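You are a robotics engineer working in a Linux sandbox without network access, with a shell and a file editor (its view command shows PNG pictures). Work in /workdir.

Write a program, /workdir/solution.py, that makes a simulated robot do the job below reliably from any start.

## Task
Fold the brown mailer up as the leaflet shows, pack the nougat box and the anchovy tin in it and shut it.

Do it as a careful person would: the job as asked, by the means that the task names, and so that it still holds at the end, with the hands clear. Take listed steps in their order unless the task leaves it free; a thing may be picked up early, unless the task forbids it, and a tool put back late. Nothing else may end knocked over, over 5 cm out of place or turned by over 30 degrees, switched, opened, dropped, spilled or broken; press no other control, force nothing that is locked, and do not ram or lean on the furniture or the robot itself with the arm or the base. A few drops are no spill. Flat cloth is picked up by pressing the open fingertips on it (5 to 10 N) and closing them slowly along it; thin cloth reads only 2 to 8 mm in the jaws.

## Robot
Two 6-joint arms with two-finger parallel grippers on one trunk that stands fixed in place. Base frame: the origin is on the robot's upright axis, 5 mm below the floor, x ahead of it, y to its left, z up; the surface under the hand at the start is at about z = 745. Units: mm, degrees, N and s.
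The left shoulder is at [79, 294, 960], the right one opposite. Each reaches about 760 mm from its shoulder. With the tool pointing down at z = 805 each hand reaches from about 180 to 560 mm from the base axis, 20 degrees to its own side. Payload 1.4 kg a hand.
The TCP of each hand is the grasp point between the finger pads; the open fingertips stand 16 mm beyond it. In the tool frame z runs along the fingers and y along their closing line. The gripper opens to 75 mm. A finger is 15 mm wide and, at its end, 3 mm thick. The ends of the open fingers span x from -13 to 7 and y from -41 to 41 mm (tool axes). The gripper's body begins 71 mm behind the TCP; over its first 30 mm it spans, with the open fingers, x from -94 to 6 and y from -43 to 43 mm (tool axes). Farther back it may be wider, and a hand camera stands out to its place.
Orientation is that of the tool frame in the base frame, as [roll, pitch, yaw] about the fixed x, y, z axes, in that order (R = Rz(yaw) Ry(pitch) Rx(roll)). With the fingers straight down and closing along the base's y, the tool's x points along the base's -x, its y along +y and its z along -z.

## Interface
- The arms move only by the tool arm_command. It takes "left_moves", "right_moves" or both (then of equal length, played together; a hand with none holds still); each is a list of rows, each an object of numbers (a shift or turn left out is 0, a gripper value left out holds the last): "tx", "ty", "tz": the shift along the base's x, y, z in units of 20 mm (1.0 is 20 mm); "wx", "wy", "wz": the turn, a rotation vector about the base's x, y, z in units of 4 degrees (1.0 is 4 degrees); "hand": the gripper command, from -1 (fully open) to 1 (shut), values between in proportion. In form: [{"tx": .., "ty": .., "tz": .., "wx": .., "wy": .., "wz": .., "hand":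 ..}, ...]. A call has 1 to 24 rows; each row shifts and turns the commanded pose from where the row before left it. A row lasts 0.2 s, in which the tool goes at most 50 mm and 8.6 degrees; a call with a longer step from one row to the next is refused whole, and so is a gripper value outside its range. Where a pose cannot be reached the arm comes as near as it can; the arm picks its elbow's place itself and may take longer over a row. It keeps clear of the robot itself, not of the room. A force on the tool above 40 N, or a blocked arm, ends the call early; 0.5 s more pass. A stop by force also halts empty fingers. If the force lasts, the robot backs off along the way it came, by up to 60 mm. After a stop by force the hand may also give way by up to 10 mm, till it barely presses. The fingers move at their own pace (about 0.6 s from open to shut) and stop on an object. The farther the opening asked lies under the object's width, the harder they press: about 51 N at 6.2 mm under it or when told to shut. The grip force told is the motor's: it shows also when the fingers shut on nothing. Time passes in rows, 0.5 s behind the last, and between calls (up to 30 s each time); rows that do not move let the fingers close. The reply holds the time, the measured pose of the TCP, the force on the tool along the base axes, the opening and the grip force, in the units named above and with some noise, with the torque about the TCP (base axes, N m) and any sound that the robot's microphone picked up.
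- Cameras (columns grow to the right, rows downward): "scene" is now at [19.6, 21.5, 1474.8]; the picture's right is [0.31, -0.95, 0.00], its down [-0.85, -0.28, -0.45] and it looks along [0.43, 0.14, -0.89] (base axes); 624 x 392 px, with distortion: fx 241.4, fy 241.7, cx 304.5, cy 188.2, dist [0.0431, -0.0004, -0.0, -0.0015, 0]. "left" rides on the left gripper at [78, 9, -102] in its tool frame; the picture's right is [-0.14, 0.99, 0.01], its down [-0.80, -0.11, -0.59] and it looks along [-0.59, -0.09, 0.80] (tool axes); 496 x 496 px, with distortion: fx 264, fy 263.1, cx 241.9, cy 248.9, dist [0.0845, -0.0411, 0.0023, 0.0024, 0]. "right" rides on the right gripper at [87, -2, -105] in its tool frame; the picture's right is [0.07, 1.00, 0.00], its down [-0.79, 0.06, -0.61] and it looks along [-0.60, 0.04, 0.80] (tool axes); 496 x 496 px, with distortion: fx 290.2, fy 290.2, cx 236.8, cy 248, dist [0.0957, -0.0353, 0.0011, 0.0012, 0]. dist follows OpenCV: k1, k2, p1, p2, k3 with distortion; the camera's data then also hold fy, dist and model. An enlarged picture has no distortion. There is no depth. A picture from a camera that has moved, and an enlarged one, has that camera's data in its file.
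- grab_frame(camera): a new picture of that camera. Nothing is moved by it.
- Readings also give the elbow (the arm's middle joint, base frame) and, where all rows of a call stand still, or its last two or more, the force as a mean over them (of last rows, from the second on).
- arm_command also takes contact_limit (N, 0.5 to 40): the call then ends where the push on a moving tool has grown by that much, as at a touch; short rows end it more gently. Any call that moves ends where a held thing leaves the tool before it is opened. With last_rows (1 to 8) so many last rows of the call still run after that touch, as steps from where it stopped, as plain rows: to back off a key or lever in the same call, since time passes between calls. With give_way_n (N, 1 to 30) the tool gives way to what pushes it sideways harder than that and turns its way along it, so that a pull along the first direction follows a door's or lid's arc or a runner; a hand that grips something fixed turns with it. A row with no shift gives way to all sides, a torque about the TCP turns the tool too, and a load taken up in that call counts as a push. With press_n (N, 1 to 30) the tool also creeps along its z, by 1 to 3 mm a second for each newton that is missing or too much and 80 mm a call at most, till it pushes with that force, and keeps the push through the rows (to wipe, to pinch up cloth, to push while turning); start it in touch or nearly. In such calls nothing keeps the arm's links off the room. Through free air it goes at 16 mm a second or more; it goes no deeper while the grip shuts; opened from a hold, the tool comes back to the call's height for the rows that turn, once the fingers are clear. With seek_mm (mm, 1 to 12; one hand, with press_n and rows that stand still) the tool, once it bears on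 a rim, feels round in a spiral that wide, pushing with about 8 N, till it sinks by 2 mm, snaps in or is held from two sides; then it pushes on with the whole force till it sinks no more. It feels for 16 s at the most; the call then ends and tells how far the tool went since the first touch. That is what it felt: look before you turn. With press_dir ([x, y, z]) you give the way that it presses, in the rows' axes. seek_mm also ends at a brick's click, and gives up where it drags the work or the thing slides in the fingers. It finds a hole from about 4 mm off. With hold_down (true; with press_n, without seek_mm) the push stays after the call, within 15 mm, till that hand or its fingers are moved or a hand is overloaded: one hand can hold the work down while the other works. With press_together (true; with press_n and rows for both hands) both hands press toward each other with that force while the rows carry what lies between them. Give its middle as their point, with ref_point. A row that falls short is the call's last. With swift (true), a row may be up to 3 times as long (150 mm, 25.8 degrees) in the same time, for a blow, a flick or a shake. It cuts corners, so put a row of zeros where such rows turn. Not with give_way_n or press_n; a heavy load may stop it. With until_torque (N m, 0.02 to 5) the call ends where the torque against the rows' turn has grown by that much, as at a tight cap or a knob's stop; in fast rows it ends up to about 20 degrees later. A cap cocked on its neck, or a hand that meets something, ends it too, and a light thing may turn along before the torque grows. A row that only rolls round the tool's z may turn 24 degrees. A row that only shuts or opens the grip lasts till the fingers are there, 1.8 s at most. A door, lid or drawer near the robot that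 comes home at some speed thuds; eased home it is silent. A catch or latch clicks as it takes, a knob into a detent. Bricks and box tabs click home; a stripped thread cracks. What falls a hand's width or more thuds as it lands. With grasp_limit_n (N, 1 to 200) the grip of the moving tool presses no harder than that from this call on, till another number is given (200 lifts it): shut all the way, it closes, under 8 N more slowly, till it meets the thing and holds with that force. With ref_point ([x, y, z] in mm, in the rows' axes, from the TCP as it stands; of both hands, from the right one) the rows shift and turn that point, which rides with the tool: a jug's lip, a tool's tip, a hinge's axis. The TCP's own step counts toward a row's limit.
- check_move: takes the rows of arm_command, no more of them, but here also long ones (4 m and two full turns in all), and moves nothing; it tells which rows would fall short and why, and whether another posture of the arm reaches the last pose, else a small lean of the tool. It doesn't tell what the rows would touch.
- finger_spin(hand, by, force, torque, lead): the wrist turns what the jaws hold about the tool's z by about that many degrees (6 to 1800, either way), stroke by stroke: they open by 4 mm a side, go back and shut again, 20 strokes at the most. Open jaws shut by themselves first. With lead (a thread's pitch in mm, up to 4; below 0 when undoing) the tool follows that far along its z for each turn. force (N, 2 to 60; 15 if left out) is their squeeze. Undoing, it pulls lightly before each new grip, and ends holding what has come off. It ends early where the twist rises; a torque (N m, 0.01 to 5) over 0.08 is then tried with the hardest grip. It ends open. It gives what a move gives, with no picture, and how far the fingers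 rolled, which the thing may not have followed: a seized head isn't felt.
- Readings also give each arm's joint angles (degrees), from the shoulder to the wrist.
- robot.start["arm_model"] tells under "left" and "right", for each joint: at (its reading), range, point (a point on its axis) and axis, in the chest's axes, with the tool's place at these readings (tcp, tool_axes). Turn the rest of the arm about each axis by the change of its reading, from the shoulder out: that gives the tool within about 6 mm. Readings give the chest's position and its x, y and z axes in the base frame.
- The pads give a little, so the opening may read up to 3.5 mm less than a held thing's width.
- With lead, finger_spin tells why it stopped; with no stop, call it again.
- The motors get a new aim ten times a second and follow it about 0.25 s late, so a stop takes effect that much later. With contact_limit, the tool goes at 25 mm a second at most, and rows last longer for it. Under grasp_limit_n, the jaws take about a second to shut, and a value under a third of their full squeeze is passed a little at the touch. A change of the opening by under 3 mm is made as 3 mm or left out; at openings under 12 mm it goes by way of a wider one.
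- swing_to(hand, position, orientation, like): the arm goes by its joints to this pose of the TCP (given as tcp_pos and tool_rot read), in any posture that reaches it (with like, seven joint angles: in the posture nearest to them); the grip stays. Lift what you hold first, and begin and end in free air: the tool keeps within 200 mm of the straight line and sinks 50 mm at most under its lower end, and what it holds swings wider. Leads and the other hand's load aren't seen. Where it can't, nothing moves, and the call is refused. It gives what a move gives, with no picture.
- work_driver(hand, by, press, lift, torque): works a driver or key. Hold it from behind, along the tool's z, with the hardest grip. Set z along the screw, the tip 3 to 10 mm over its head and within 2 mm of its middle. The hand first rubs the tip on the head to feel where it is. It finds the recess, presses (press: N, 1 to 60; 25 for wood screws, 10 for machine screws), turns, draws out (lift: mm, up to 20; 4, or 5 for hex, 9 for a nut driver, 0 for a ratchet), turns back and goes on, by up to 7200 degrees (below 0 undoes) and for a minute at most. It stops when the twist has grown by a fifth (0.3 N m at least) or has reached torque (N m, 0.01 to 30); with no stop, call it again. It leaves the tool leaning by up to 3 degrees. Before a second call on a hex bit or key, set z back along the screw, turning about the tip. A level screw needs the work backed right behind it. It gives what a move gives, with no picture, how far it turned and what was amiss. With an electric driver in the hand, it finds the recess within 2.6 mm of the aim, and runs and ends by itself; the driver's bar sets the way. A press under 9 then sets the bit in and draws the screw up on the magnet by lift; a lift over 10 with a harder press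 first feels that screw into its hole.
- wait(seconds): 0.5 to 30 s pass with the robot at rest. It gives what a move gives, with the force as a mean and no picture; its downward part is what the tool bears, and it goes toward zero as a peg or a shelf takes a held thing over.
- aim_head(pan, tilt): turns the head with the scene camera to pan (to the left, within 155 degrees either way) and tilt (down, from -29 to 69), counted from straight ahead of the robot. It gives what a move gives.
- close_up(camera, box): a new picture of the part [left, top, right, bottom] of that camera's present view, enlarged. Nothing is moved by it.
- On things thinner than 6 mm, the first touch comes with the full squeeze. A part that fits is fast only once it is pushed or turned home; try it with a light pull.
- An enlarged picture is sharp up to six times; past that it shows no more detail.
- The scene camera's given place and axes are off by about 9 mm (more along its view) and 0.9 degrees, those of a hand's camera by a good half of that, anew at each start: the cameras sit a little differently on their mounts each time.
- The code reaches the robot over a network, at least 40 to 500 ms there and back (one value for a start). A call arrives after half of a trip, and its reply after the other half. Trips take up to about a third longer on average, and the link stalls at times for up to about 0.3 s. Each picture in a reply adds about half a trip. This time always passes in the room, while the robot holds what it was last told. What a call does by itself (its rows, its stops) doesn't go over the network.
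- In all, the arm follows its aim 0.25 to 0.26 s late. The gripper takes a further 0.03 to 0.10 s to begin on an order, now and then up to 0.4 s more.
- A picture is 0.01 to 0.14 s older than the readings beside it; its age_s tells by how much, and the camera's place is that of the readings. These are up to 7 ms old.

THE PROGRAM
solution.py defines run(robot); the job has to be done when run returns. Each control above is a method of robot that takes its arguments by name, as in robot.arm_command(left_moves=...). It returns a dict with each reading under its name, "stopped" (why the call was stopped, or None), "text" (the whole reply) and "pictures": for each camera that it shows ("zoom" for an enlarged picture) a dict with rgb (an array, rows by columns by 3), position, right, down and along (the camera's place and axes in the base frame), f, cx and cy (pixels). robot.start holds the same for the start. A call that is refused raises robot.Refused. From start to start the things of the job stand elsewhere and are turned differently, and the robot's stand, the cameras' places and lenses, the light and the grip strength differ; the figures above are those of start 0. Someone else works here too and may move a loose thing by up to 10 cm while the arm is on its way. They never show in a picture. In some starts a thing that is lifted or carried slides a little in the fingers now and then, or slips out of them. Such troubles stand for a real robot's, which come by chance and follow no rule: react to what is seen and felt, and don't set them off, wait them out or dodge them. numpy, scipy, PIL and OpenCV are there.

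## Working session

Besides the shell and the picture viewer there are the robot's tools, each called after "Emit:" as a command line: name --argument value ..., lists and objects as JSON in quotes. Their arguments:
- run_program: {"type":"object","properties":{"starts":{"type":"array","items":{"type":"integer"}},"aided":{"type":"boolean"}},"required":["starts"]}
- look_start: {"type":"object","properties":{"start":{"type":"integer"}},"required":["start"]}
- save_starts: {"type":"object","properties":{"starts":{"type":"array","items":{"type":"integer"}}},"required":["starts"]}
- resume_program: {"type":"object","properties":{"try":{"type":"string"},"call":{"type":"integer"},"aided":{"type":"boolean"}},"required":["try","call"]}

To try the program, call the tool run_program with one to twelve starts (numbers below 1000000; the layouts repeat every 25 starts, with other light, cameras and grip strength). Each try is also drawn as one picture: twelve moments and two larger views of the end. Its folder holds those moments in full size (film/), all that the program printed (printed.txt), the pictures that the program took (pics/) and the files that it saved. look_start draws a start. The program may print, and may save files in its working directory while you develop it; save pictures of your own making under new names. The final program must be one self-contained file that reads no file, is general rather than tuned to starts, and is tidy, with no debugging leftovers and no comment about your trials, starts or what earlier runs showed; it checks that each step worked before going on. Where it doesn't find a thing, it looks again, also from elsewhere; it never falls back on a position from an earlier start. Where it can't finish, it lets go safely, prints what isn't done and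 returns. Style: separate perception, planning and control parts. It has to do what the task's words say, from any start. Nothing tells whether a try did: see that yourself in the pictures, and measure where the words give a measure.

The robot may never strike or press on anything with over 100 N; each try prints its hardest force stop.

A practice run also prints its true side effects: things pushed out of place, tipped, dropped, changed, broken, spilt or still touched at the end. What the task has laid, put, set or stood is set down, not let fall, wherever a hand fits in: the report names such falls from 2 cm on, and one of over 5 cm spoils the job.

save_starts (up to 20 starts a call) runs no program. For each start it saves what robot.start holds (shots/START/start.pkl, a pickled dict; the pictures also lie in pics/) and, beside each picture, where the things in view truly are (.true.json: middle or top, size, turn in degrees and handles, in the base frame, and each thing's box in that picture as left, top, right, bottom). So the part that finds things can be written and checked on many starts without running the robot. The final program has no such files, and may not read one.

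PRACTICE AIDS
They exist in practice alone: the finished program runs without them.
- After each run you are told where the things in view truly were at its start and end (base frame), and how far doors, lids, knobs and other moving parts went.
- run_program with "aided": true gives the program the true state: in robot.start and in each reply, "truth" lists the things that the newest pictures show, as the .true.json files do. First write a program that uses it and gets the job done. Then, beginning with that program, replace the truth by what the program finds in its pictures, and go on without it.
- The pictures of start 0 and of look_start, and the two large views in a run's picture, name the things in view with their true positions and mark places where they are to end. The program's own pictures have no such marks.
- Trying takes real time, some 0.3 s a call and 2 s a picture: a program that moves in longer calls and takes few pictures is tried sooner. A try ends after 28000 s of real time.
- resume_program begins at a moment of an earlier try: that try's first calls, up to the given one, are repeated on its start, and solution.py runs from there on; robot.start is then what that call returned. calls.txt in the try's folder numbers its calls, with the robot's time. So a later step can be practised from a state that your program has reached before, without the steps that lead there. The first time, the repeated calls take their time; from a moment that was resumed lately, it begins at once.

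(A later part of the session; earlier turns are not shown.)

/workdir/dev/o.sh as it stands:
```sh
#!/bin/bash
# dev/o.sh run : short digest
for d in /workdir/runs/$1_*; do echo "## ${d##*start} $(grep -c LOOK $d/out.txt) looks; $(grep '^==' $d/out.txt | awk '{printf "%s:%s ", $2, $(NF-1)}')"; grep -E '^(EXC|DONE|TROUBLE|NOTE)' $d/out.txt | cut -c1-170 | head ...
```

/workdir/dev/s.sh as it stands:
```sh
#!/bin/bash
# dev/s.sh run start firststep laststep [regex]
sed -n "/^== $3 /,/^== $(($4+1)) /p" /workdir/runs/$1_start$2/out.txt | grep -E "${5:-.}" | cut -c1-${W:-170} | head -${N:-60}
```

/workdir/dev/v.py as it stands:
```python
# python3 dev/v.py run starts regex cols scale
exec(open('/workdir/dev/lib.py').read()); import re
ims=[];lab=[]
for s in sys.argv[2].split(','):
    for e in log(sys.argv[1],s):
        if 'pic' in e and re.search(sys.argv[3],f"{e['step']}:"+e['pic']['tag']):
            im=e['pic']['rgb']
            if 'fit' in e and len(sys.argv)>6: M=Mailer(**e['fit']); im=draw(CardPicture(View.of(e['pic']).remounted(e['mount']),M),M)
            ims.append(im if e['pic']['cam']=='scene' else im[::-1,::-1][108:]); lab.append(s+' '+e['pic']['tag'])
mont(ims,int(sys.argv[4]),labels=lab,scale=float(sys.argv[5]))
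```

View /workdir/dev/m.png

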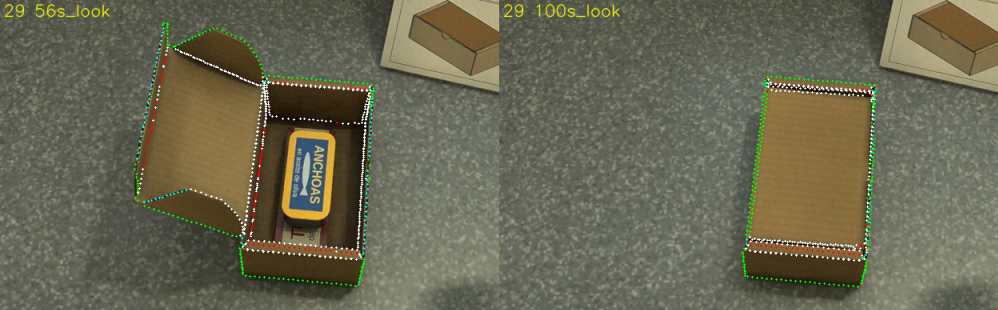

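Emit:
run_program --starts '[26,31,43,35,38]' --aided true

```text
start 26: the program ran to its end; ended at 1299 s after 765 calls; force stops 0; side effects: none; picture: runs/066_start26/film.png
truly, at the start (base frame, mm): brown mailer middle [480.0, 114.0, 744.0], turned -72.0 degrees; nougat box middle [461.0, 516.0, 751.0], turned -109.0 degrees; brown mailer inside top [484.0, 115.0, 745.0], turned -72.0 degrees; anchovy tin middle [535.0, -206.0, 752.0], turned -36.0 degrees; brown mailer left front ear middle [366.0, 197.0, 744.0], turned to -0.0 degrees (shut 90.0, open 0.0); brown mailer left inner wall middle [421.0, 296.0, 744.0], turned to 0.0 degrees (shut 90.0, open 0.0); brown mailer left wall top middle [432.0, 264.0, 744.0], turned to 0.0 degrees (shut 90.0, open 0.0); brown mailer left outer wall middle [442.0, 232.0, 744.0], turned to -0.0 degrees (shut 90.0, open 0.0); brown mailer front wall middle [400.0, 88.0, 744.0], turned to 0.0 degrees (shut 90.0, open 0.0); brown mailer left back ear middle [524.0, 248.0, 744.0], turned to 0.0 degrees (shut 90.0, open 0.0); brown mailer back wall middle [560.0, 140.0, 744.0], turned to -0.0 degrees (shut 90.0, open 0.0); brown mailer right front ear middle [435.0, -20.0, 744.0], turned to -0.0 degrees (shut 90.0, open 0.0); brown mailer left lid wing middle [608.0, 265.0, 744.0], turned to 0.0 degrees (shut 90.0, open 0.0); brown mailer right outer wall middle [518.0, -4.0, 744.0], turned to -0.0 degrees (shut 90.0, open 0.0); brown mailer lid middle [639.0, 165.0, 744.0], turned to -0.0 degrees (shut 90.0, open 0.0); brown mailer right back ear middle [594.0, 31.0, 744.0], turned to -0.0 degrees (shut 90.0, open 0.0)
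truly, at the end (base frame, mm): brown mailer middle [416.0, 15.0, 744.0], turned 0.0 degrees; nougat box middle [419.0, 17.0, 754.0], turned 179.0 degrees; brown mailer inside top [416.0, 19.0, 745.0], turned 0.0 degrees; anchovy tin middle [578.0, -303.0, 752.0], turned -30.0 degrees; brown mailer tuck flap middle [416.0, 157.0, 883.0], turned to 68.7 degrees (shut 90.0, open 0.0); brown mailer left lid wing middle [334.0, 105.0, 850.0], turned to 88.7 degrees (shut 90.0, open 0.0); brown mailer lid middle [416.0, 115.0, 831.0], turned to -59.4 degrees (shut 90.0, open 0.0)
truly, parts that move: brown mailer left front ear turns from 90 (shut) to 0 (open) degrees: -0 at the start, -75.7 to 147.3 on the way, 89.5 at the end; brown mailer left inner wall turns from 90 (shut) to 0 (open) degrees: 0 at the start, 0 to 103.9 on the way, 97 at the end; brown mailer left wall top turns from 90 (shut) to 0 (open) degrees: 0 at the start, 0 to 99.5 on the way, 82.3 at the end; brown mailer left outer wall turns from 90 (shut) to 0 (open) degrees: -0 at the start, -0.1 to 90.7 on the way, 89.6 at the end; brown mailer front wall turns from 90 (shut) to 0 (open) degrees: 0 at the start, 0 to 160.3 on the way, 89.4 at the end; brown mailer left back ear turns from 90 (shut) to 0 (open) degrees: 0 at the start, -75.1 to 145.9 on the way, 89.5 at the end; brown mailer back wall turns from 90 (shut) to 0 (open) degrees: -0 at the start, -0.3 to 160.1 on the way, 89.2 at the end; brown mailer right front ear turns from 90 (shut) to 0 (open) degrees: -0 at the start, -75.7 to 150.1 on the way, 89.5 at the end

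start 31: the program ran to its end; ended at 1358 s after 753 calls; force stops 0; side effects: none; picture: runs/066_start31/film.png
truly, at the start (base frame, mm): brown mailer middle [292.0, 138.0, 743.0], turned -70.0 degrees; nougat box middle [241.0, 533.0, 750.0], turned -19.0 degrees; brown mailer inside top [295.0, 139.0, 744.0], turned -70.0 degrees; anchovy tin middle [387.0, -98.0, 750.0], turned 12.0 degrees; brown mailer right front ear middle [251.0, 3.0, 743.0], turned to -0.0 degrees (shut 90.0, open 0.0); brown mailer right outer wall middle [333.0, 21.0, 743.0], turned to -0.0 degrees (shut 90.0, open 0.0); brown mailer right wall top middle [344.0, -11.0, 743.0], turned to 0.0 degrees (shut 90.0, open 0.0); brown mailer right inner wall middle [356.0, -42.0, 743.0], turned to 0.0 degrees (shut 90.0, open 0.0); brown mailer front wall middle [212.0, 109.0, 743.0], turned to 0.0 degrees (shut 90.0, open 0.0); brown mailer right back ear middle [408.0, 58.0, 743.0], turned to -0.0 degrees (shut 90.0, open 0.0); brown mailer left inner wall middle [228.0, 318.0, 743.0], turned to 0.0 degrees (shut 90.0, open 0.0); brown mailer left wall top middle [239.0, 286.0, 743.0], turned to 0.0 degrees (shut 90.0, open 0.0); brown mailer left back ear middle [332.0, 273.0, 743.0], turned to 0.0 degrees (shut 90.0, open 0.0); brown mailer back wall middle [371.0, 166.0, 743.0], turned to -0.0 degrees (shut 90.0, open 0.0); brown mailer left outer wall middle [250.0, 254.0, 743.0], turned to -0.0 degrees (shut 90.0, open 0.0); brown mailer left lid wing middle [415.0, 292.0, 743.0], turned to 0.0 degrees (shut 90.0, open 0.0)
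truly, at the end (base frame, mm): brown mailer middle [414.0, 3.0, 743.0], turned 0.0 degrees; nougat box middle [414.0, 4.0, 753.0], turned 0.0 degrees; brown mailer inside top [414.0, 7.0, 744.0], turned 0.0 degrees; anchovy tin middle [505.0, -318.0, 750.0], turned -90.0 degrees; brown mailer tuck flap middle [414.0, 145.0, 881.0], turned to 68.6 degrees (shut 90.0, open 0.0); brown mailer left lid wing middle [331.0, 93.0, 849.0], turned to 86.4 degrees (shut 90.0, open 0.0)
truly, parts that move: brown mailer right front ear turns from 90 (shut) to 0 (open) degrees: -0 at the start, -73.7 to 147.7 on the way, 89.5 at the end; brown mailer right outer wall turns from 90 (shut) to 0 (open) degrees: -0 at the start, -0 to 90.4 on the way, 89.6 at the end; brown mailer right wall top turns from 90 (shut) to 0 (open) degrees: 0 at the start, -1.1 to 99.7 on the way, 83.1 at the end; brown mailer right inner wall turns from 90 (shut) to 0 (open) degrees: 0 at the start, -1.2 to 104.1 on the way, 96.2 at the end; brown mailer front wall turns from 90 (shut) to 0 (open) degrees: 0 at the start, 0 to 159.6 on the way, 89.4 at the end; brown mailer right back ear turns from 90 (shut) to 0 (open) degrees: -0 at the start, -69.3 to 148 on the way, 89.5 at the end; brown mailer left inner wall turns from 90 (shut) to 0 (open) degrees: 0 at the start, -0.7 to 110.5 on the way, 97.8 at the end; brown mailer left wall top turns from 90 (shut) to 0 (open) degrees: 0 at the start, -0.6 to 99.6 on the way, 81.4 at the end

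start 43: the program ran to its end; ended at 1600 s after 793 calls; force stops 0; side effects: none; picture: runs/066_start43/film.png
truly, at the start (base frame, mm): brown mailer middle [464.0, 137.0, 747.0], turned -78.0 degrees; nougat box middle [536.0, 508.0, 754.0], turned 24.0 degrees; brown mailer inside top [468.0, 138.0, 749.0], turned -78.0 degrees; anchovy tin middle [457.0, -228.0, 756.0], turned -164.0 degrees; brown mailer right front ear middle [406.0, 8.0, 747.0], turned to -0.0 degrees (shut 90.0, open 0.0); brown mailer front wall middle [382.0, 120.0, 747.0], turned to 0.0 degrees (shut 90.0, open 0.0); brown mailer right wall top middle [496.0, -18.0, 747.0], turned to -0.0 degrees (shut 90.0, open 0.0); brown mailer right outer wall middle [489.0, 15.0, 747.0], turned to -0.0 degrees (shut 90.0, open 0.0); brown mailer right inner wall middle [503.0, -50.0, 747.0], turned to 0.0 degrees (shut 90.0, open 0.0); steel barrel middle [365.0, 768.0, 795.0], turned -85.0 degrees; brown mailer left inner wall middle [425.0, 324.0, 747.0], turned to 0.0 degrees (shut 90.0, open 0.0); brown mailer left front ear middle [359.0, 231.0, 747.0], turned to -0.0 degrees (shut 90.0, open 0.0); piston middle [286.0, 803.0, 772.0], turned -51.0 degrees; brown mailer left wall top middle [432.0, 291.0, 747.0], turned to 0.0 degrees (shut 90.0, open 0.0); brown mailer right back ear middle [569.0, 43.0, 747.0], turned to -0.0 degrees (shut 90.0, open 0.0); brown mailer left outer wall middle [439.0, 258.0, 747.0], turned to -0.0 degrees (shut 90.0, open 0.0)
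truly, at the end (base frame, mm): brown mailer left wall top middle [357.0, 10.0, 809.0], turned to 82.1 degrees (shut 90.0, open 0.0); brown mailer front wall middle [447.0, -46.0, 778.0], turned to 89.4 degrees (shut 90.0, open 0.0); brown mailer tuck flap middle [447.0, -43.0, 777.0], turned to 88.1 degrees (shut 90.0, open 0.0); brown mailer left lid wing middle [365.0, 11.0, 784.0], turned to 89.0 degrees (shut 90.0, open 0.0); brown mailer left outer wall middle [354.0, 10.0, 778.0], turned to 89.6 degrees (shut 90.0, open 0.0); brown mailer left inner wall middle [361.0, 10.0, 779.0], turned to 97.1 degrees (shut 90.0, open 0.0); brown mailer lid middle [447.0, 9.0, 806.0], turned to 91.5 degrees (shut 90.0, open 0.0); brown mailer right front ear middle [537.0, -23.0, 777.0], turned to 89.5 degrees (shut 90.0, open 0.0); brown mailer back wall middle [448.0, 62.0, 778.0], turned to 91.1 degrees (shut 90.0, open 0.0); brown mailer right wall top middle [538.0, 8.0, 809.0], turned to 82.1 degrees (shut 90.0, open 0.0); brown mailer right lid wing middle [529.0, 9.0, 784.0], turned to 91.4 degrees (shut 90.0, open 0.0); brown mailer right inner wall middle [534.0, 8.0, 779.0], turned to 97.2 degrees (shut 90.0, open 0.0); brown mailer right outer wall middle [541.0, 8.0, 778.0], turned to 89.6 degrees (shut 90.0, open 0.0)
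truly, parts that move: brown mailer right front ear turns from 90 (shut) to 0 (open) degrees: -0 at the start, -72.6 to 144.5 on the way, 89.5 at the end; brown mailer front wall turns from 90 (shut) to 0 (open) degrees: 0 at the start, 0 to 159.3 on the way, 89.4 at the end; brown mailer right wall top turns from 90 (shut) to 0 (open) degrees: -0 at the start, -0 to 99.5 on the way, 82.1 at the end; brown mailer right outer wall turns from 90 (shut) to 0 (open) degrees: -0 at the start, -0 to 90.4 on the way, 89.6 at the end; brown mailer right inner wall turns from 90 (shut) to 0 (open) degrees: 0 at the start, -0.1 to 110.1 on the way, 97.2 at the end; brown mailer left inner wall turns from 90 (shut) to 0 (open) degrees: 0 at the start, -0.9 to 104.1 on the way, 97.1 at the end; brown mailer left front ear turns from 90 (shut) to 0 (open) degrees: -0 at the start, -72.6 to 147.6 on the way, 89.5 at the end; brown mailer left wall top turns from 90 (shut) to 0 (open) degrees: 0 at the start, -0.8 to 99.5 on the way, 82.1 at the end

start 35: the program ran to its end; ended at 1224 s after 642 calls; force stops 0; side effects: none; picture: runs/066_start35/film.png
truly, at the start (base frame, mm): brown mailer middle [509.0, 151.0, 741.0], turned 8.0 degrees; nougat box middle [399.0, 477.0, 748.0], turned -166.0 degrees; brown mailer inside top [509.0, 155.0, 743.0], turned 8.0 degrees; anchovy tin middle [463.0, -33.0, 749.0], turned -17.0 degrees; piston middle [105.0, 819.0, 762.0], turned -101.0 degrees; brown mailer left lid wing middle [382.0, 302.0, 741.0], turned to -0.0 degrees (shut 90.0, open 0.0); brown mailer tuck flap middle [474.0, 395.0, 741.0], turned to -0.0 degrees (shut 90.0, open 0.0); steel barrel middle [196.0, 904.0, 792.0], turned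 -114.0 degrees; mailer leaflet middle [670.0, -186.0, 872.0], turned -85.0 degrees; brown mailer lid middle [485.0, 317.0, 741.0], turned to 0.0 degrees (shut 90.0, open 0.0); brown mailer left back ear middle [385.0, 217.0, 741.0], turned to 0.0 degrees (shut 90.0, open 0.0)
truly, at the end (base frame, mm): brown mailer middle [405.0, 47.0, 741.0], turned -89.0 degrees; nougat box middle [405.0, 580.0, 748.0], turned -179.0 degrees; brown mailer inside top [409.0, 47.0, 743.0], turned -89.0 degrees; anchovy tin middle [490.0, -379.0, 749.0], turned 1.0 degrees; brown mailer right wall top middle [407.0, -83.0, 793.0], turned to 39.3 degrees (shut 90.0, open 0.0); brown mailer right inner wall middle [407.0, -55.0, 805.0], turned to 70.9 degrees (shut 90.0, open 0.0); brown mailer left inner wall middle [403.0, 239.0, 742.0], turned to -0.0 degrees (shut 90.0, open 0.0); brown mailer right front ear middle [376.0, -44.0, 771.0], turned to 86.3 degrees (shut 90.0, open 0.0); brown mailer right outer wall middle [407.0, -65.0, 765.0], turned to 51.9 degrees (shut 90.0, open 0.0); brown mailer right lid wing middle [492.0, -56.0, 844.0], turned to 1.3 degrees (shut 90.0, open 0.0); brown mailer left wall top middle [403.0, 205.0, 742.0], turned to 0.0 degrees (shut 90.0, open 0.0); brown mailer left front ear middle [373.0, 138.0, 771.0], turned to 86.6 degrees (shut 90.0, open 0.0); brown mailer left lid wing middle [489.0, 153.0, 843.0], turned to 0.2 degrees (shut 90.0, open 0.0); brown mailer left outer wall middle [403.0, 171.0, 741.0], turned to 0.3 degrees (shut 90.0, open 0.0); brown mailer left back ear middle [433.0, 139.0, 770.0], turned to 87.4 degrees (shut 90.0, open 0.0); brown mailer front wall middle [351.0, 47.0, 772.0], turned to 89.4 degrees (shut 90.0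, open 0.0)
truly, parts that move: brown mailer left lid wing turns from 90 (shut) to 0 (open) degrees: -0 at the start, -0.4 to 0.2 on the way, 0.2 at the end; brown mailer tuck flap turns from 90 (shut) to 0 (open) degrees: -0 at the start, -11.9 to 58.5 on the way, -1.8 at the end; brown mailer lid turns from 90 (shut) to 0 (open) degrees: 0 at the start, -75.1 to 7.1 on the way, -40.3 at the end; brown mailer left back ear turns from 90 (shut) to 0 (open) degrees: 0 at the start, -74.8 to 149.8 on the way, 87.4 at the end; brown mailer left inner wall turns from 90 (shut) to 0 (open) degrees: -0 at the start, -0 to -0 on the way, -0 at the end; brown mailer left wall top turns from 90 (shut) to 0 (open) degrees: -0 at the start, -0 to -0 on the way, 0 at the end; brown mailer left outer wall turns from 90 (shut) to 0 (open) degrees: 0 at the start, 0 to 0.5 on the way, 0.3 at the end; brown mailer back wall turns from 90 (shut) to 0 (open) degrees: 0 at the start, 0 to 160 on the way, 91.3 at the end

start 38: the program ran to its end; ended at 1552 s after 768 calls; force stops 0; side effects: none; picture: runs/066_start38/film.png
truly, at the start (base frame, mm): brown mailer middle [470.0, 102.0, 736.0], turned 143.0 degrees; nougat box middle [298.0, -346.0, 743.0], turned 99.0 degrees; brown mailer inside top [468.0, 99.0, 737.0], turned 143.0 degrees; anchovy tin middle [515.0, 331.0, 744.0], turned 19.0 degrees; brown mailer tuck flap middle [322.0, -95.0, 736.0], turned to -0.0 degrees (shut 90.0, open 0.0); brown mailer right lid wing middle [286.0, 30.0, 736.0], turned to 0.0 degrees (shut 90.0, open 0.0); brown mailer lid middle [370.0, -32.0, 736.0], turned to -0.0 degrees (shut 90.0, open 0.0); brown mailer left lid wing middle [453.0, -95.0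, 736.0], turned to 0.0 degrees (shut 90.0, open 0.0); brown mailer right back ear middle [329.0, 104.0, 736.0], turned to -0.0 degrees (shut 90.0, open 0.0); brown mailer back wall middle [419.0, 34.0, 736.0], turned to -0.0 degrees (shut 90.0, open 0.0); steel barrel middle [496.0, 750.0, 780.0], turned -131.0 degrees; piston middle [421.0, 810.0, 758.0], turned -97.0 degrees; brown mailer left back ear middle [511.0, -32.0, 736.0], turned to 0.0 degrees (shut 90.0, open 0.0); brown mailer right outer wall middle [371.0, 177.0, 736.0], turned to -0.0 degrees (shut 90.0, open 0.0); brown mailer right wall top middle [344.0, 197.0, 736.0], turned to 0.0 degrees (shut 90.0, open 0.0); brown mailer right inner wall middle [317.0, 217.0, 736.0], turned to 0.0 degrees (shut 90.0, open 0.0)
truly, at the end (base frame, mm): brown mailer middle [422.0, 3.0, 736.0], turned -1.0 degrees; nougat box middle [422.0, 3.0, 746.0], turned 180.0 degrees; brown mailer inside top [422.0, 7.0, 737.0], turned -1.0 degrees; anchovy tin middle [561.0, 401.0, 744.0], turned -1.0 degrees; mailer leaflet middle [511.0, -433.0, 867.0], turned -119.0 degrees; brown mailer tuck flap middle [424.0, 144.0, 876.0], turned to 68.8 degrees (shut 90.0, open 0.0); brown mailer left lid wing middle [341.0, 93.0, 843.0], turned to 89.9 degrees (shut 90.0, open 0.0)
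truly, parts that move: brown mailer tuck flap turns from 90 (shut) to 0 (open) degrees: -0 at the start, -12.5 to 117.4 on the way, 68.8 at the end; brown mailer right lid wing turns from 90 (shut) to 0 (open) degrees: 0 at the start, 0 to 152 on the way, 88.7 at the end; brown mailer lid turns from 90 (shut) to 0 (open) degrees: -0 at the start, -99.2 to 7 on the way, -59.2 at the end; brown mailer left lid wing turns from 90 (shut) to 0 (open) degrees: 0 at the start, -1.7 to 153.9 on the way, 89.9 at the end; brown mailer right back ear turns from 90 (shut) to 0 (open) degrees: -0 at the start, -70.7 to 148.1 on the way, 89.5 at the end; brown mailer back wall turns from 90 (shut) to 0 (open) degrees: -0 at the start, -0 to 158.7 on the way, 89.5 at the end; brown mailer left back ear turns from 90 (shut) to 0 (open) degrees: 0 at the start, -70.7 to 154.4 on the way, 89.5 at the end; brown mailer right outer wall turns from 90 (shut) to 0 (open) degrees: -0 at the start, -0 to 90.4 on the way, 89.6 at the end
```

```bash
cd /workdir; dev/o.sh 066 12 | grep -v "heard: click, click'\]"
```

```text
## 26 29 looks; 0:t0 1:t117 2:t219 3:t300 4:t455 5:t590 6:t817 7:t914 8:t982 9:t1020 10:t1095 11:t1156 
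NOTE 559 ['stopped in row 1 (right hand): the held thing left the tool'] ['operation', 'roll_side']
TROUBLE the nougat box is not where it was put
TROUBLE the nougat box is not to be seen
TROUBLE the nougat box is not to be seen
TROUBLE the nougat box is not to be seen
EXC Trouble('the nougat box is not to be seen') ['<lambda>:1650', 'pack:1857', 'achieve:1671']
## 31 28 looks; 0:t0 1:t130 2:t233 3:t345 4:t507 5:t650 6:t851 7:t950 8:t1026 9:t1050 10:t1128 11:t1191 
NOTE 370 ['the right forearm leant on something, up to 5 N'] ['push_back_wall', 'push_round']
NOTE 371 ['the right forearm leant on something, up to 5 N'] ['raise_back_wall', 'push_back_wall']
NOTE 372 ['the right forearm leant on something, up to 5 N'] ['raise_back_wall', 'lift_off']
NOTE 591 ['stopped in row 1 (left hand): the held thing left the tool'] ['operation', 'roll_side']
NOTE 669 ['stopped in row 11 (left hand): the held thing left the tool'] ['achieve', 'carry']
TROUBLE the packet has slipped out of the jaws
TROUBLE the nougat box is not where it was put
TROUBLE the nougat box is not to be seen
TROUBLE the nougat box is not to be seen
EXC Trouble('the nougat box is not to be seen') ['<lambda>:1650', 'pack:1857', 'achieve:1671']
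## 35 20 looks; 0:t0 1:t144 2:t262 3:t321 4:t499 5:t652 6:t882 
NOTE 542 ['stopped in row 1 (right hand): the held thing left the tool'] ['operation', 'roll_side']
NOTE 580 ['stopped in row 1 (right hand): the held thing left the tool'] ['operation', 'roll_side']
NOTE 585 ['stopped in row 1 (right hand): the held thing left the tool'] ['operation', 'roll_side']
EXC Trouble('it did not take') ['<lambda>:1645', 'roll_in:1898', 'achieve:1671']
## 38 29 looks; 0:t0 1:t150 2:t328 3:t492 4:t617 5:t774 6:t1004 7:t1119 8:t1201 9:t1222 10:t1308 11:t1375 
NOTE 128 ['stopped in row 15 (left hand): the held thing left the tool'] ['park', 'carry']
TROUBLE the packet has slipped out of the jaws
NOTE 568 ['stopped in row 1 (right hand): the held thing left the tool'] ['operation', 'roll_side']
TROUBLE the nougat box is not where it was put
TROUBLE the nougat box is not to be seen
TROUBLE the nougat box is not to be seen
TROUBLE the nougat box is not to be seen
EXC Trouble('the nougat box is not to be seen') ['<lambda>:1650', 'pack:1857', 'achieve:1671']
## 43 29 looks; 0:t0 1:t147 2:t268 3:t425 4:t607 5:t767 6:t998 7:t1114 8:t1203 9:t1249 10:t1333 11:t1400 12:t1466 13:t1523 
NOTE 569 ['stopped in row 1 (right hand): the held thing left the tool'] ['operation', 'roll_side']
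NOTE 614 ['stopped in row 1 (left hand): the held thing left the tool'] ['operation', 'roll_side']
NOTE 615 ['stopped in row 1 (left hand): the held thing left the tool'] ['operation', 'roll_side']
DONE
```

```bash
cd /workdir && for s in 26 31 38 43; do dev/s.sh 066 $s 11 12 'SAW|TROU|carried' | head -7 | cut -c1-130; done; dev/s.sh 066 38 1 1 'SAW|carried' | cut -c1-130 | head -5; W=130 N=26 dev/s.sh 066 35 6 6 '^\.|LOOK'; python3 dev/v.py 066 35 '6:5[2-4].*(over|down|shut|squee|free)' 5 0.7
```

```text
SAW #678 nou [489.2 556.5 740.5] 60 -> ([-3.2, 6.3], 0) c0.68 true ([483.0, 564.0, 751.0], -120.0, 0) left p15 [60. -1.] w12
. carried #685 t1184 l e[-3 1 -2] F[0 0 0] w49.3 | 416 14 0 l=-60 t=69
SAW #701 nou [417.9 10.7 743.5] -1 -> None c0.13 true ([419.0, 17.0, 754.0], 179.0, 0)
TROUBLE the nougat box is not where it was put
SAW #707 nou [486. 562.8 740.5] 60 -> None c0.09 true ([419.0, 17.0, 754.0], 179.0, 0) left p15 [60. -1.] w12
TROUBLE the nougat box is not to be seen
SAW #728 nou [486. 562.8 740.5] 60 -> None c0.09 true ([419.0, 17.0, 754.0], 179.0, 0) left p15 [60. -1.] w12
SAW #665 nou [229.5 603. 742.9] 1 -> ([-0.0, 1.5], 0) c0.73 true ([235.0, 604.0, 750.0], 1.0, 0) left p15 [1. 0.] w13
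. carried #673 t1220 l e[-1 -1 2] F[0 0 0] w0.3 | 414 2 0 l=-60 rlw=88 t=69
TROUBLE the packet has slipped out of the jaws
SAW #680 nou [229.5 604.5 742.9] 1 -> None c0.25 true ([257.0, 524.0, 750.0], 1.0, 0) left p15 [1. 0.] w13
SAW #689 nou [251.2 524.1 742.9] 1 -> ([-0.5, 1.0], 0) c0.72 true ([257.0, 524.0, 750.0], 1.0, 0) left p15 [1. 0.] w13
. carried #696 t1276 l e[-3 0 -2] F[0 0 0] w49.2 | 414 2 0
SAW #712 nou [410.4 6.5 745.9] 0 -> None c0.30 true ([414.0, 4.0, 753.0], 0.0, 0)
SAW #681 nou [290.5 -422. 734.3] 90 -> ([-2.0, -11.0], 0) c0.72 true ([294.0, -430.0, 743.0], 89.0, 0) right p15 [270. -0.] w12
. carried #688 t1405 r e[-1 1 -3] F[0 0 0] w49.3 | 422 3 -1
SAW #704 nou [414. 8.3 737.3] -0 -> None c0.11 true ([422.0, 3.0, 746.0], 180.0, 0)
TROUBLE the nougat box is not where it was put
SAW #709 nou [288.5 -433. 734.3] 90 -> None c0.07 true ([422.0, 3.0, 746.0], 180.0, 0) right p15 [270. -0.] w12
TROUBLE the nougat box is not to be seen
SAW #731 nou [288.5 -433. 734.3] 90 -> None c0.07 true ([422.0, 3.0, 746.0], 180.0, 0) right p15 [270. -0.] w12
SAW #695 nou [529.5 542. 745.4] -1 -> ([2.5, 4.0], 0) c0.73 true ([528.0, 545.0, 754.0], -1.0, 0) left p15 [-1. -1.] w13
. carried #702 t1430 l e[-2 0 -1] F[0 0 0] w49.0 | 448 9 -1 l=-59 t=69
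SAW #718 nou [447.4 10.2 748.4] -1 -> ([-3.0, 2.1], 0) c0.52 true ([446.0, 12.0, 757.0], -1.0, 0)
SAW #724 anc [475. -394. 745.4] 0 -> ([-2.5, -4.5], 0) c0.45 true ([476.0, -396.0, 756.0], -180.0, 0) right p15 [0. -1.] w13
. carried #730 t1489 r e[-2 3 -2] F[0 0 0] w43.1 | 448 10 -1
SAW #746 anc [447.4 10.4 765.4] -1 -> ([1.5, 1.0], 0) c0.74 true ([448.0, 11.0, 776.0], 179.0, 0)
SAW #97 nou [293.5 -339.1 734.3] 100 -> ([0.2, -5.5], 0) c0.71 true ([298.0, -346.0, 743.0], 99.0, 0) right p15 [280 270] w12
. carried #103 t184 r e[-1 0 -1] F[0 0 0] w49.3 | 470 102 143
SAW #119 nou [290. -430. 734.3] 90 -> ([0.5, 8.0], 0) c0.59 true ([294.0, -430.0, 743.0], 89.0, 0)
SAW #124 anc [504.6 335.9 734.3] 20 -> ([-4.0, 0.2], 0) c0.60 true ([515.0, 331.0, 744.0], 19.0, 0) left p15 [20 0] w13
. carried #130 t239 l e[1 2 3] F[0 0 0] w0.0 | 470 102 143
. upright #470 t900 l e[-1 -2 -4] F[0 0 -10] w2.3 | 410 36 -88 bw=89 lbe=91 rbe=90
LOOK #473 t908 q0.96 414 31 -89 (+4 -5 -2 -1) bw=88
. clamped #476 t919 l e[0 -2 -2] F[0 0 0] w2.3 | 412 36 -87 lfe=90
. lifted #478 t925 r e[-1 -1 -4] F[0 0 0] w0.0 | 411 37 -86 tilt1 lbe=89
. outer #484 t943 r e[3 1 9] F[0 1 0] w0.0 | 415 44 -87 bw=91 lbe=92 lfe=92 rfe=89 row=87
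. over #497 t960 r e[0 4 3] F[-1 0 -3] w45.9 | 414 44 -87 riw=48 row=90 rwt=71
. down #503 t966 r e[-3 0 -2] F[0 0 -3] w45.9 | 414 44 -87 riw=78
. shut #508 t972 r e[3 4 0] F[0 0 0] w14.2 | 414 44 -87 riw=103
. squeezed #510 t976 r e[2 2 0] F[0 0 0] w8.6 | 414 44 -88 riw=111 rwt=69
. free #512 t980 r e[5 2 2] F[0 0 0] w30.0 | 414 43 -88 rfe=86 riw=65 row=52 rwt=42
LOOK #515 t989 q0.95 418 37 -88 (+4 -6 -2 -0) fw=89 bw=91 row=51 rwt=51(42) riw=57(64)
. clamped #518 t1000 l e[-2 -3 -3] F[0 0 0] w2.3 | 414 41 -87 lbe=90 lfe=90
. outer #522 t1011 r e[-2 -2 -3] F[0 1 0] w0.0 | 413 42 -88 rfe=90 row=90
. over #535 t1028 r e[0 1 4] F[0 1 -1] w45.9 | 413 46 -89 lbe=93 lfe=93 riw=82 row=82 rwt=39
. down #541 t1035 r e[-1 2 -4] F[0 1 -5] w46.2 | 413 46 -89 riw=110 row=86 rwt=29
. shut #547 t1043 r e[2 2 -1] F[-1 1 1] w14.9 | 413 46 -88 riw=122 row=90 rwt=51
. squeezed #549 t1047 r e[2 0 -1] F[-1 1 1] w8.2 | 413 46 -88 rwt=58
. free #551 t1051 r e[4 2 2] F[0 0 0] w30.0 | 413 46 -88 rfe=87 riw=69 row=52 rwt=40
LOOK #556 t1062 q0.96 417 40 -89 (+4 -6 -2 -1) rwt=43(40) riw=68
. clamped #559 t1073 l e[-2 1 -2] F[0 0 0] w2.3 | 418 46 -85 lbe=88 lfe=88
. outer #563 t1084 r e[-1 -1 1] F[0 1 0] w0.0 | 418 47 -85 rfe=90 row=90
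. over #576 t1100 r e[1 2 1] F[1 0 -1] w46.5 | 413 50 -89 lbe=92 lfe=92 riw=82 row=82 rwt=43
. down #583 t1109 r e[-5 3 -6] F[0 0 -4] w46.2 | 413 50 -89 riw=107 row=86 rwt=31
. shut #589 t1118 r e[3 2 0] F[0 1 1] w14.9 | 414 50 -88 riw=122 row=90 rwt=50
. squeezed #591 t1122 r e[3 0 0] F[0 1 1] w8.2 | 415 50 -88 rwt=58
. free #593 t1126 r e[3 1 3] F[0 0 0] w30.4 | 414 50 -88 rfe=87 riw=71 row=52 rwt=39
```

View /workdir/dev/m.png

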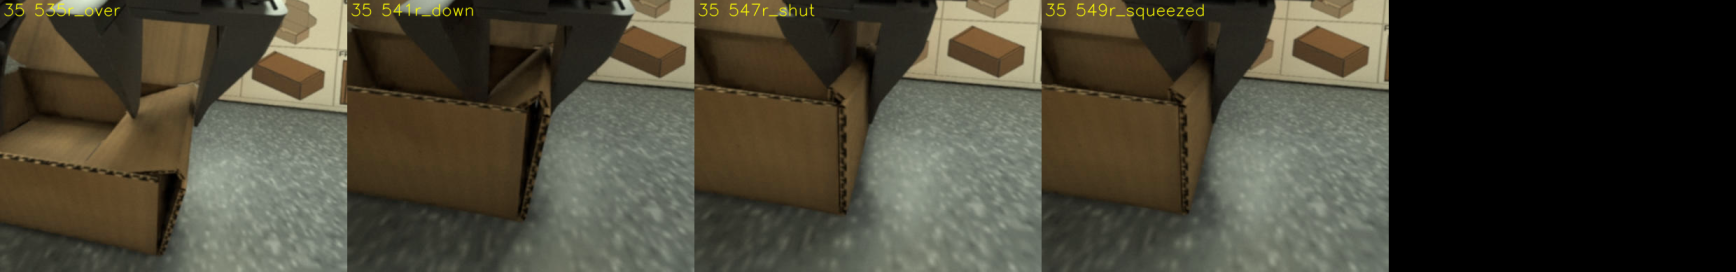

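```bash
cd /workdir && ls && wc -l src/* && cat src/f_job.py
```

```text
bak
dev
pics
runs
shots
solution.py
src
start0
  309 src/a_geometry.py
  497 src/b_perception.py
  272 src/c_planning.py
  162 src/d_control.py
  379 src/e_hands.py
  310 src/f_job.py
 1929 total
# ======================================================================================
# The job
# ======================================================================================

class Job:
    """Takes the steps in the leaflet's order, and looks after each operation whether it has worked."""

    def __init__(self, robot):
        self.body = Body(robot)
        self.eyes, self.hands = Eyes(self.body), Hands(self.body)
        self.mailer = self.table = self.stations = None
        self.packets = {}
        self.locked = set(CREASES)  # the creases that cannot have changed

    @property
    def models(self):
        return [arm.model for arm in self.body.arms.values()]

    def steps(self):
        return [("find the mailer and calibrate the arms on it", self.get_bearings),
                ("make room for the work", self.make_room),
                ("lay the blank straight", self.lay_straight),
                ("raise the front wall", self.raise_front_wall),
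                ("raise the back wall", self.raise_back_wall),
                ("fold in the ears", self.fold_ears),
                ("roll in the right side", lambda: self.roll_in("right")),
                ("roll in the left side", lambda: self.roll_in("left")),
                ("seat the tabs", self.seat_tabs),
                ("fold the lid's wings", self.fold_wings),
                ("fold the tuck flap", self.fold_tuck),
                ("pack the nougat box", lambda: self.pack("nougat box", 0)),
                ("pack the anchovy tin", lambda: self.pack("anchovy tin", WARES["nougat box"].size[2])),
                ("shut the lid", self.shut)]

    def achieve(self, done, operation, tries=3, at=None, mishap=None):
        """Repeats an operation, at a station if it needs one, till its result is seen."""
        reason = "it did not take"
        for _ in range(tries):
            if done():
                return
            if at:
                self.move_to(at)
            try:
                operation()
                self.hands.rest()
            except Trouble as trouble:
                reason = str(trouble)
                self.hands.trace(f"TROUBLE {str(trouble)[:90]}\n")
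                self.hands.withdraw()
            self.look(mishap)
        if not done():
            raise Trouble(reason)

    # --- Looking

    def look(self, mishap=None):
        """Finds the mailer's state, starting from what is expected, from what was before and from a likely mishap."""
        before, expected = self.mailer, self.hands.mailer
        guesses = [expected, before] + ([before.folded(mishap)] if mishap else [])
        moved = [name for name in CREASES if abs(expected.angles[name] - before.angles[name]) > 8 and name not in self.locked]
        for margin in (25, 110):
            picture = CardPicture(self.eyes.zoom(np.vstack(before.outlines() + expected.outlines()), margin), expected, self.table)
            seen, support = track(picture, guesses, moved, self.locked)
            self.seen(seen, support, picture)
            if support > 0.7:
                self.mailer = self.hands.mailer = seen
                return
        raise Trouble("the mailer cannot be made out")

    def angle(self, *creases):
        return sum(self.mailer.angles[name] for name in creases)

    def stands_at(self, station, distance, turn):
        return np.linalg.norm(self.mailer.centre - station.centre) < distance and abs(wrap(self.mailer.yaw - station.yaw)) < turn

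    def search(self, find, what):
        """Looks for something straight ahead, and failing that with the head turned."""
        found = find(self.eyes.whole())
        for pan, tilt in ((30, 55), (-25, 55), (5, 50)):
            if found is None:
                self.eyes.aim(pan, tilt)
                found = find(self.eyes.whole())
                self.eyes.aim()
                self.eyes.whole()
        if found is None:
            raise Trouble(f"the {what} is not to be seen")
        return found

    def find_packet(self, name):
        def find(view):
            rough = find_packet(view, name, self.table.grid.centre, (700, 1400), 2.5, self.table)
            return rough and find_packet(self.eyes.zoom(rough.rim, 50), name, rough.foot, (260, 260), 1.5)

        self.hands.stand_aside()
        self.packets[name] = self.search(find, name)

    def find_blank(self):
        def find(view):
            rough = find_blank(view, 742)
            return rough and self.eyes.level_on(rough)

        self.hands.stand_aside()
        self.mailer = self.hands.mailer = self.search(find, "mailer")

    # --- Getting ready

    def calibrate_arm(self, arm):
        sightings = []
        for way in viewpoints(arm.hand, self.mailer):
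            arm.move(replace(arm.aloft(way, self.mailer.centre[2] + 70), speed=40, by_joints=True))
            sightings.append(self.eyes.sighting(arm))
            if len(sightings) == 3:
                arm.model, _ = calibrate(arm.model, sightings, self.mailer)
        self.hands.rest(arm)
        self.hands.stand_aside()
        for _ in range(2):
            arm.model, misfits = calibrate(arm.model, sightings, self.mailer)
        self.hands.trace(f"cal {arm.hand} {misfits} {arm.model.offsets} {arm.model.shift}\n")
        return np.sum(misfits < 3) >= 8

    def get_bearings(self):
        self.eyes.aim()
        waiting = list(self.body.arms.values())
        for arm in waiting * 2:
            with suppress(Trouble):
                if arm in waiting:
                    self.body.swing(arm, vec(215, 400 * SIDE[arm.hand], 960))
                    waiting.remove(arm)
        self.find_blank()
        for arm in self.body.arms.values():
            for _ in range(3):
                blank = self.mailer
                calibrated = self.calibrate_arm(arm)
                self.look()
                if calibrated and self.stands_at(blank, 3, 1):
                    break
            else:
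                raise Trouble(f"the {arm.hand} hand's pictures do not agree")
        shift = np.mean([model.shift for model in self.models], axis=0)
        for model in self.models:
            model.shift -= shift
        self.eyes.mount[:3] -= shift @ self.eyes.frame.R
        self.mailer.centre -= shift

    def make_room(self):
        halves = [vec(490, y, self.mailer.centre[2]) + rectangle(620, 620) for y in (-300, 340)]
        self.table = Table([self.eyes.zoom(half) for half in halves], self.mailer)
        for name in WARES:
            self.find_packet(name)
        self.table.clear_of(self.packets.values())
        self.stations = Stations(self.table, self.mailer)
        self.hands.trace(f"stations {[s.centre[:2].tolist() for s in vars(self.stations).values()]}\n")
        room = workspace(self.table, self.mailer, self.stations)
        for name in WARES:
            self.achieve(lambda: self.table.lookup(room, self.packets[name].rim).min() > 5, lambda: self.park(name, room))

    def park(self, name, room):
        packet, others = self.packets[name], [other for other in self.packets.values() if other.name != name]
        for place in parking_places(self.table, room, packet, others):
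            if self.choose_grasp(packet, place)[0] > min(5, self.choose_grasp(packet, packet)[0] - 3):
                return self.carry(name, place)
        raise Trouble(f"there is no place for the {name}")

    def drag_toward(self, goal):
        most = 60 / max(60, abs(wrap(goal.yaw - self.mailer.yaw)))
        for share in (1, 0.7, 0.4, 0.2):
            stage = self.mailer.toward(goal, share * most)
            paths = drag_paths(self.models, self.table, self.mailer, stage)
            if paths:
                return self.hands.drag(paths, stage)
        raise Trouble("the blank is out of reach")

    def lay_straight(self):
        turning, walls = self.stations.turning, self.stations.walls

        def goal():
            if self.stands_at(walls, np.inf, 15):
                return walls
            return turning if self.stands_at(turning, 35, 360) else replace(turning, yaw=self.mailer.yaw)

        self.achieve(lambda: self.stands_at(walls, 15, 6), lambda: self.drag_toward(goal()), 14)

    # --- The goods

    def choose_grasp(self, start, end):
        return choose_grasp(self.models, self.table, start, end)

    def hover_over(self, name, place):
        """Brings a hand over a packet, which its camera then places exactly. Gives the grasp for it."""
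        for _ in range(4):
            packet = self.packets[name]
            worth, grasp = self.choose_grasp(packet, place)
            if worth == -np.inf:
                raise Trouble(f"the {name} is out of reach")
            arm = self.body.arms[grasp.hand]
            self.hands.rest(self.body.arms[OTHER[grasp.hand]])
            arm.move(*self.hands.travel(arm, grasp.way(packet, 0, width=75).above(45), 200))
            seen = find_packet(self.eyes.from_hand(arm), name, packet.foot, (260, 260), 1.5)
            self.saw(packet, seen, grasp, worth)
            if seen and np.linalg.norm(seen.foot - packet.foot) < 15 and abs(wrap(seen.yaw - packet.yaw, 180)) < 8:
                self.packets[name] = seen
                return grasp
            self.hands.rest()
            self.find_packet(name)
        raise Trouble(f"the {name} does not stay where it is seen")

    def carry(self, name, place):
        grasp = self.hover_over(name, place)
        arm, packet = self.body.arms[grasp.hand], self.packets[name]
        obstacles = np.vstack([*map(points_along, self.mailer.outlines()),
                               *(other.rim + WARES[other.name].size[2] * Z for other in self.packets.values() if other is not packet)])
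        lift, *onward = (arm.aloft(way, 0) for way in grasp.route(packet, place, obstacles))
        self.hands.pick(arm, grasp.way(packet, 0), lift)
        try:
            arm.move(*onward, Way(rows=2))
        except Trouble:
            arm.move(replace(lift, p=vec(*lift.p[:2], arm.here.p[2])))
            self.hands.put(arm, grasp.way(packet, 0))
            raise
        self.hands.note("carried", arm, 1)
        self.hands.put(arm, grasp.way(place, 1))
        self.hands.rest()
        self.hands.stand_aside()
        seen = find_packet(self.eyes.zoom(place.rim, 50), name, place.foot, (260, 260), 1.5)
        self.saw(place, seen)
        if seen is None:
            raise Trouble(f"the {name} is not where it was put")
        self.packets[name] = seen

    def pack(self, name, height):
        def place():
            return Packet(name, self.mailer.at(0, 0, CARD / 2 + height), self.mailer.yaw)

        def packed():
            offset = abs((self.packets[name].foot - place().foot) @ self.mailer.axes)
            return np.all(offset < (76 - WARES[name].size[0] / 2, 12, 1))

        self.achieve(packed, lambda: self.carry(name, place()), 4)

    # --- The mailer

    def move_to(self, station):
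        self.achieve(lambda: self.stands_at(station, 16, 6), lambda: self.hands.shift(self.stations.route(self.mailer, station)))

    def raise_front_wall(self):
        hands = self.hands
        self.locked -= set(carried_by("front wall"))
        self.achieve(lambda: self.angle("front wall") > 14, lambda: hands.pry_up(hands.left, "front wall", 26, 35), 4)
        self.achieve(lambda: self.angle("front wall") > 80, hands.push_front_wall)

    def raise_back_wall(self):
        def operation():
            if not self.stands_at(self.stations.walls, 25, 9):
                hands.shift([self.stations.walls])
            elif self.angle("back wall", "lid", "tuck") < 15 and self.angle("back wall") < 35:
                hands.pry_up(hands.left, "tuck", 26)
            else:
                hands.raise_back_wall()

        hands = self.hands
        self.locked -= {name for name in carried_by("back wall") if "wing" not in name}
        self.achieve(lambda: self.angle("back wall") > 78, operation, 7)

    def fold_ears(self):
        def open_ears(side):
            return [end for end in ("front", "back") if self.angle(f"{side} {end} ear") < 72]

        for side in SIDE:
            self.achieve(lambda: not open_ears(side), lambda: self.hands.fold_ears(side, open_ears(side)), at=self.stations.sides)

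    def roll_in(self, side):
        def operation():
            if self.angle("back wall") < 84.5:
                self.hands.draw_back_wall(self.hands.left)
            else:
                self.hands.roll_side(side)

        self.locked -= set(carried_by(f"{side} outer wall"))
        self.achieve(lambda: self.angle(f"{side} outer wall") > 80 and self.angle(f"{side} wall top", f"{side} inner wall") > 150,
                     operation, 5, at=self.stations.sides, mishap=on_side(side, HALF_ROLLED))

    def seat_tabs(self):
        clicks, turns = self.body.clicks, cycle(sorted(SIDE, key=self.body.clicks.get))
        self.achieve(lambda: sum(clicks.values()) >= 4, lambda: self.hands.seat_tabs(next(turns)), 4, at=self.stations.sides)
        for side in SIDE:
            self.mailer = self.hands.mailer = self.mailer.folded(on_side(side, ROLLED))
            self.locked |= set(on_side(side, ROLLED))

    def fold_wings(self):
        for side in SIDE:
            self.locked.remove(f"{side} lid wing")
            self.achieve(lambda: self.angle(f"{side} lid wing") > 83, lambda: self.hands.fold_wing(side), at=self.stations.sides)

    def fold_tuck(self):
        self.achieve(lambda: self.angle("tuck") > 55, self.hands.fold_tuck, at=self.stations.packing)

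    def shut(self):
        self.achieve(lambda: self.angle("back wall", "lid") > 175, self.hands.shut, 1)


def run(robot):
    job = Job(robot)
    steps = job.steps()
    for index, (_, step) in enumerate(steps):
        try:
            step()
        except Trouble as trouble:
            print(f"Stopped: {trouble}. Not done: {'; '.join(name for name, _ in steps[index:])}.")
            return
    print("The mailer is folded, packed and shut.")
```

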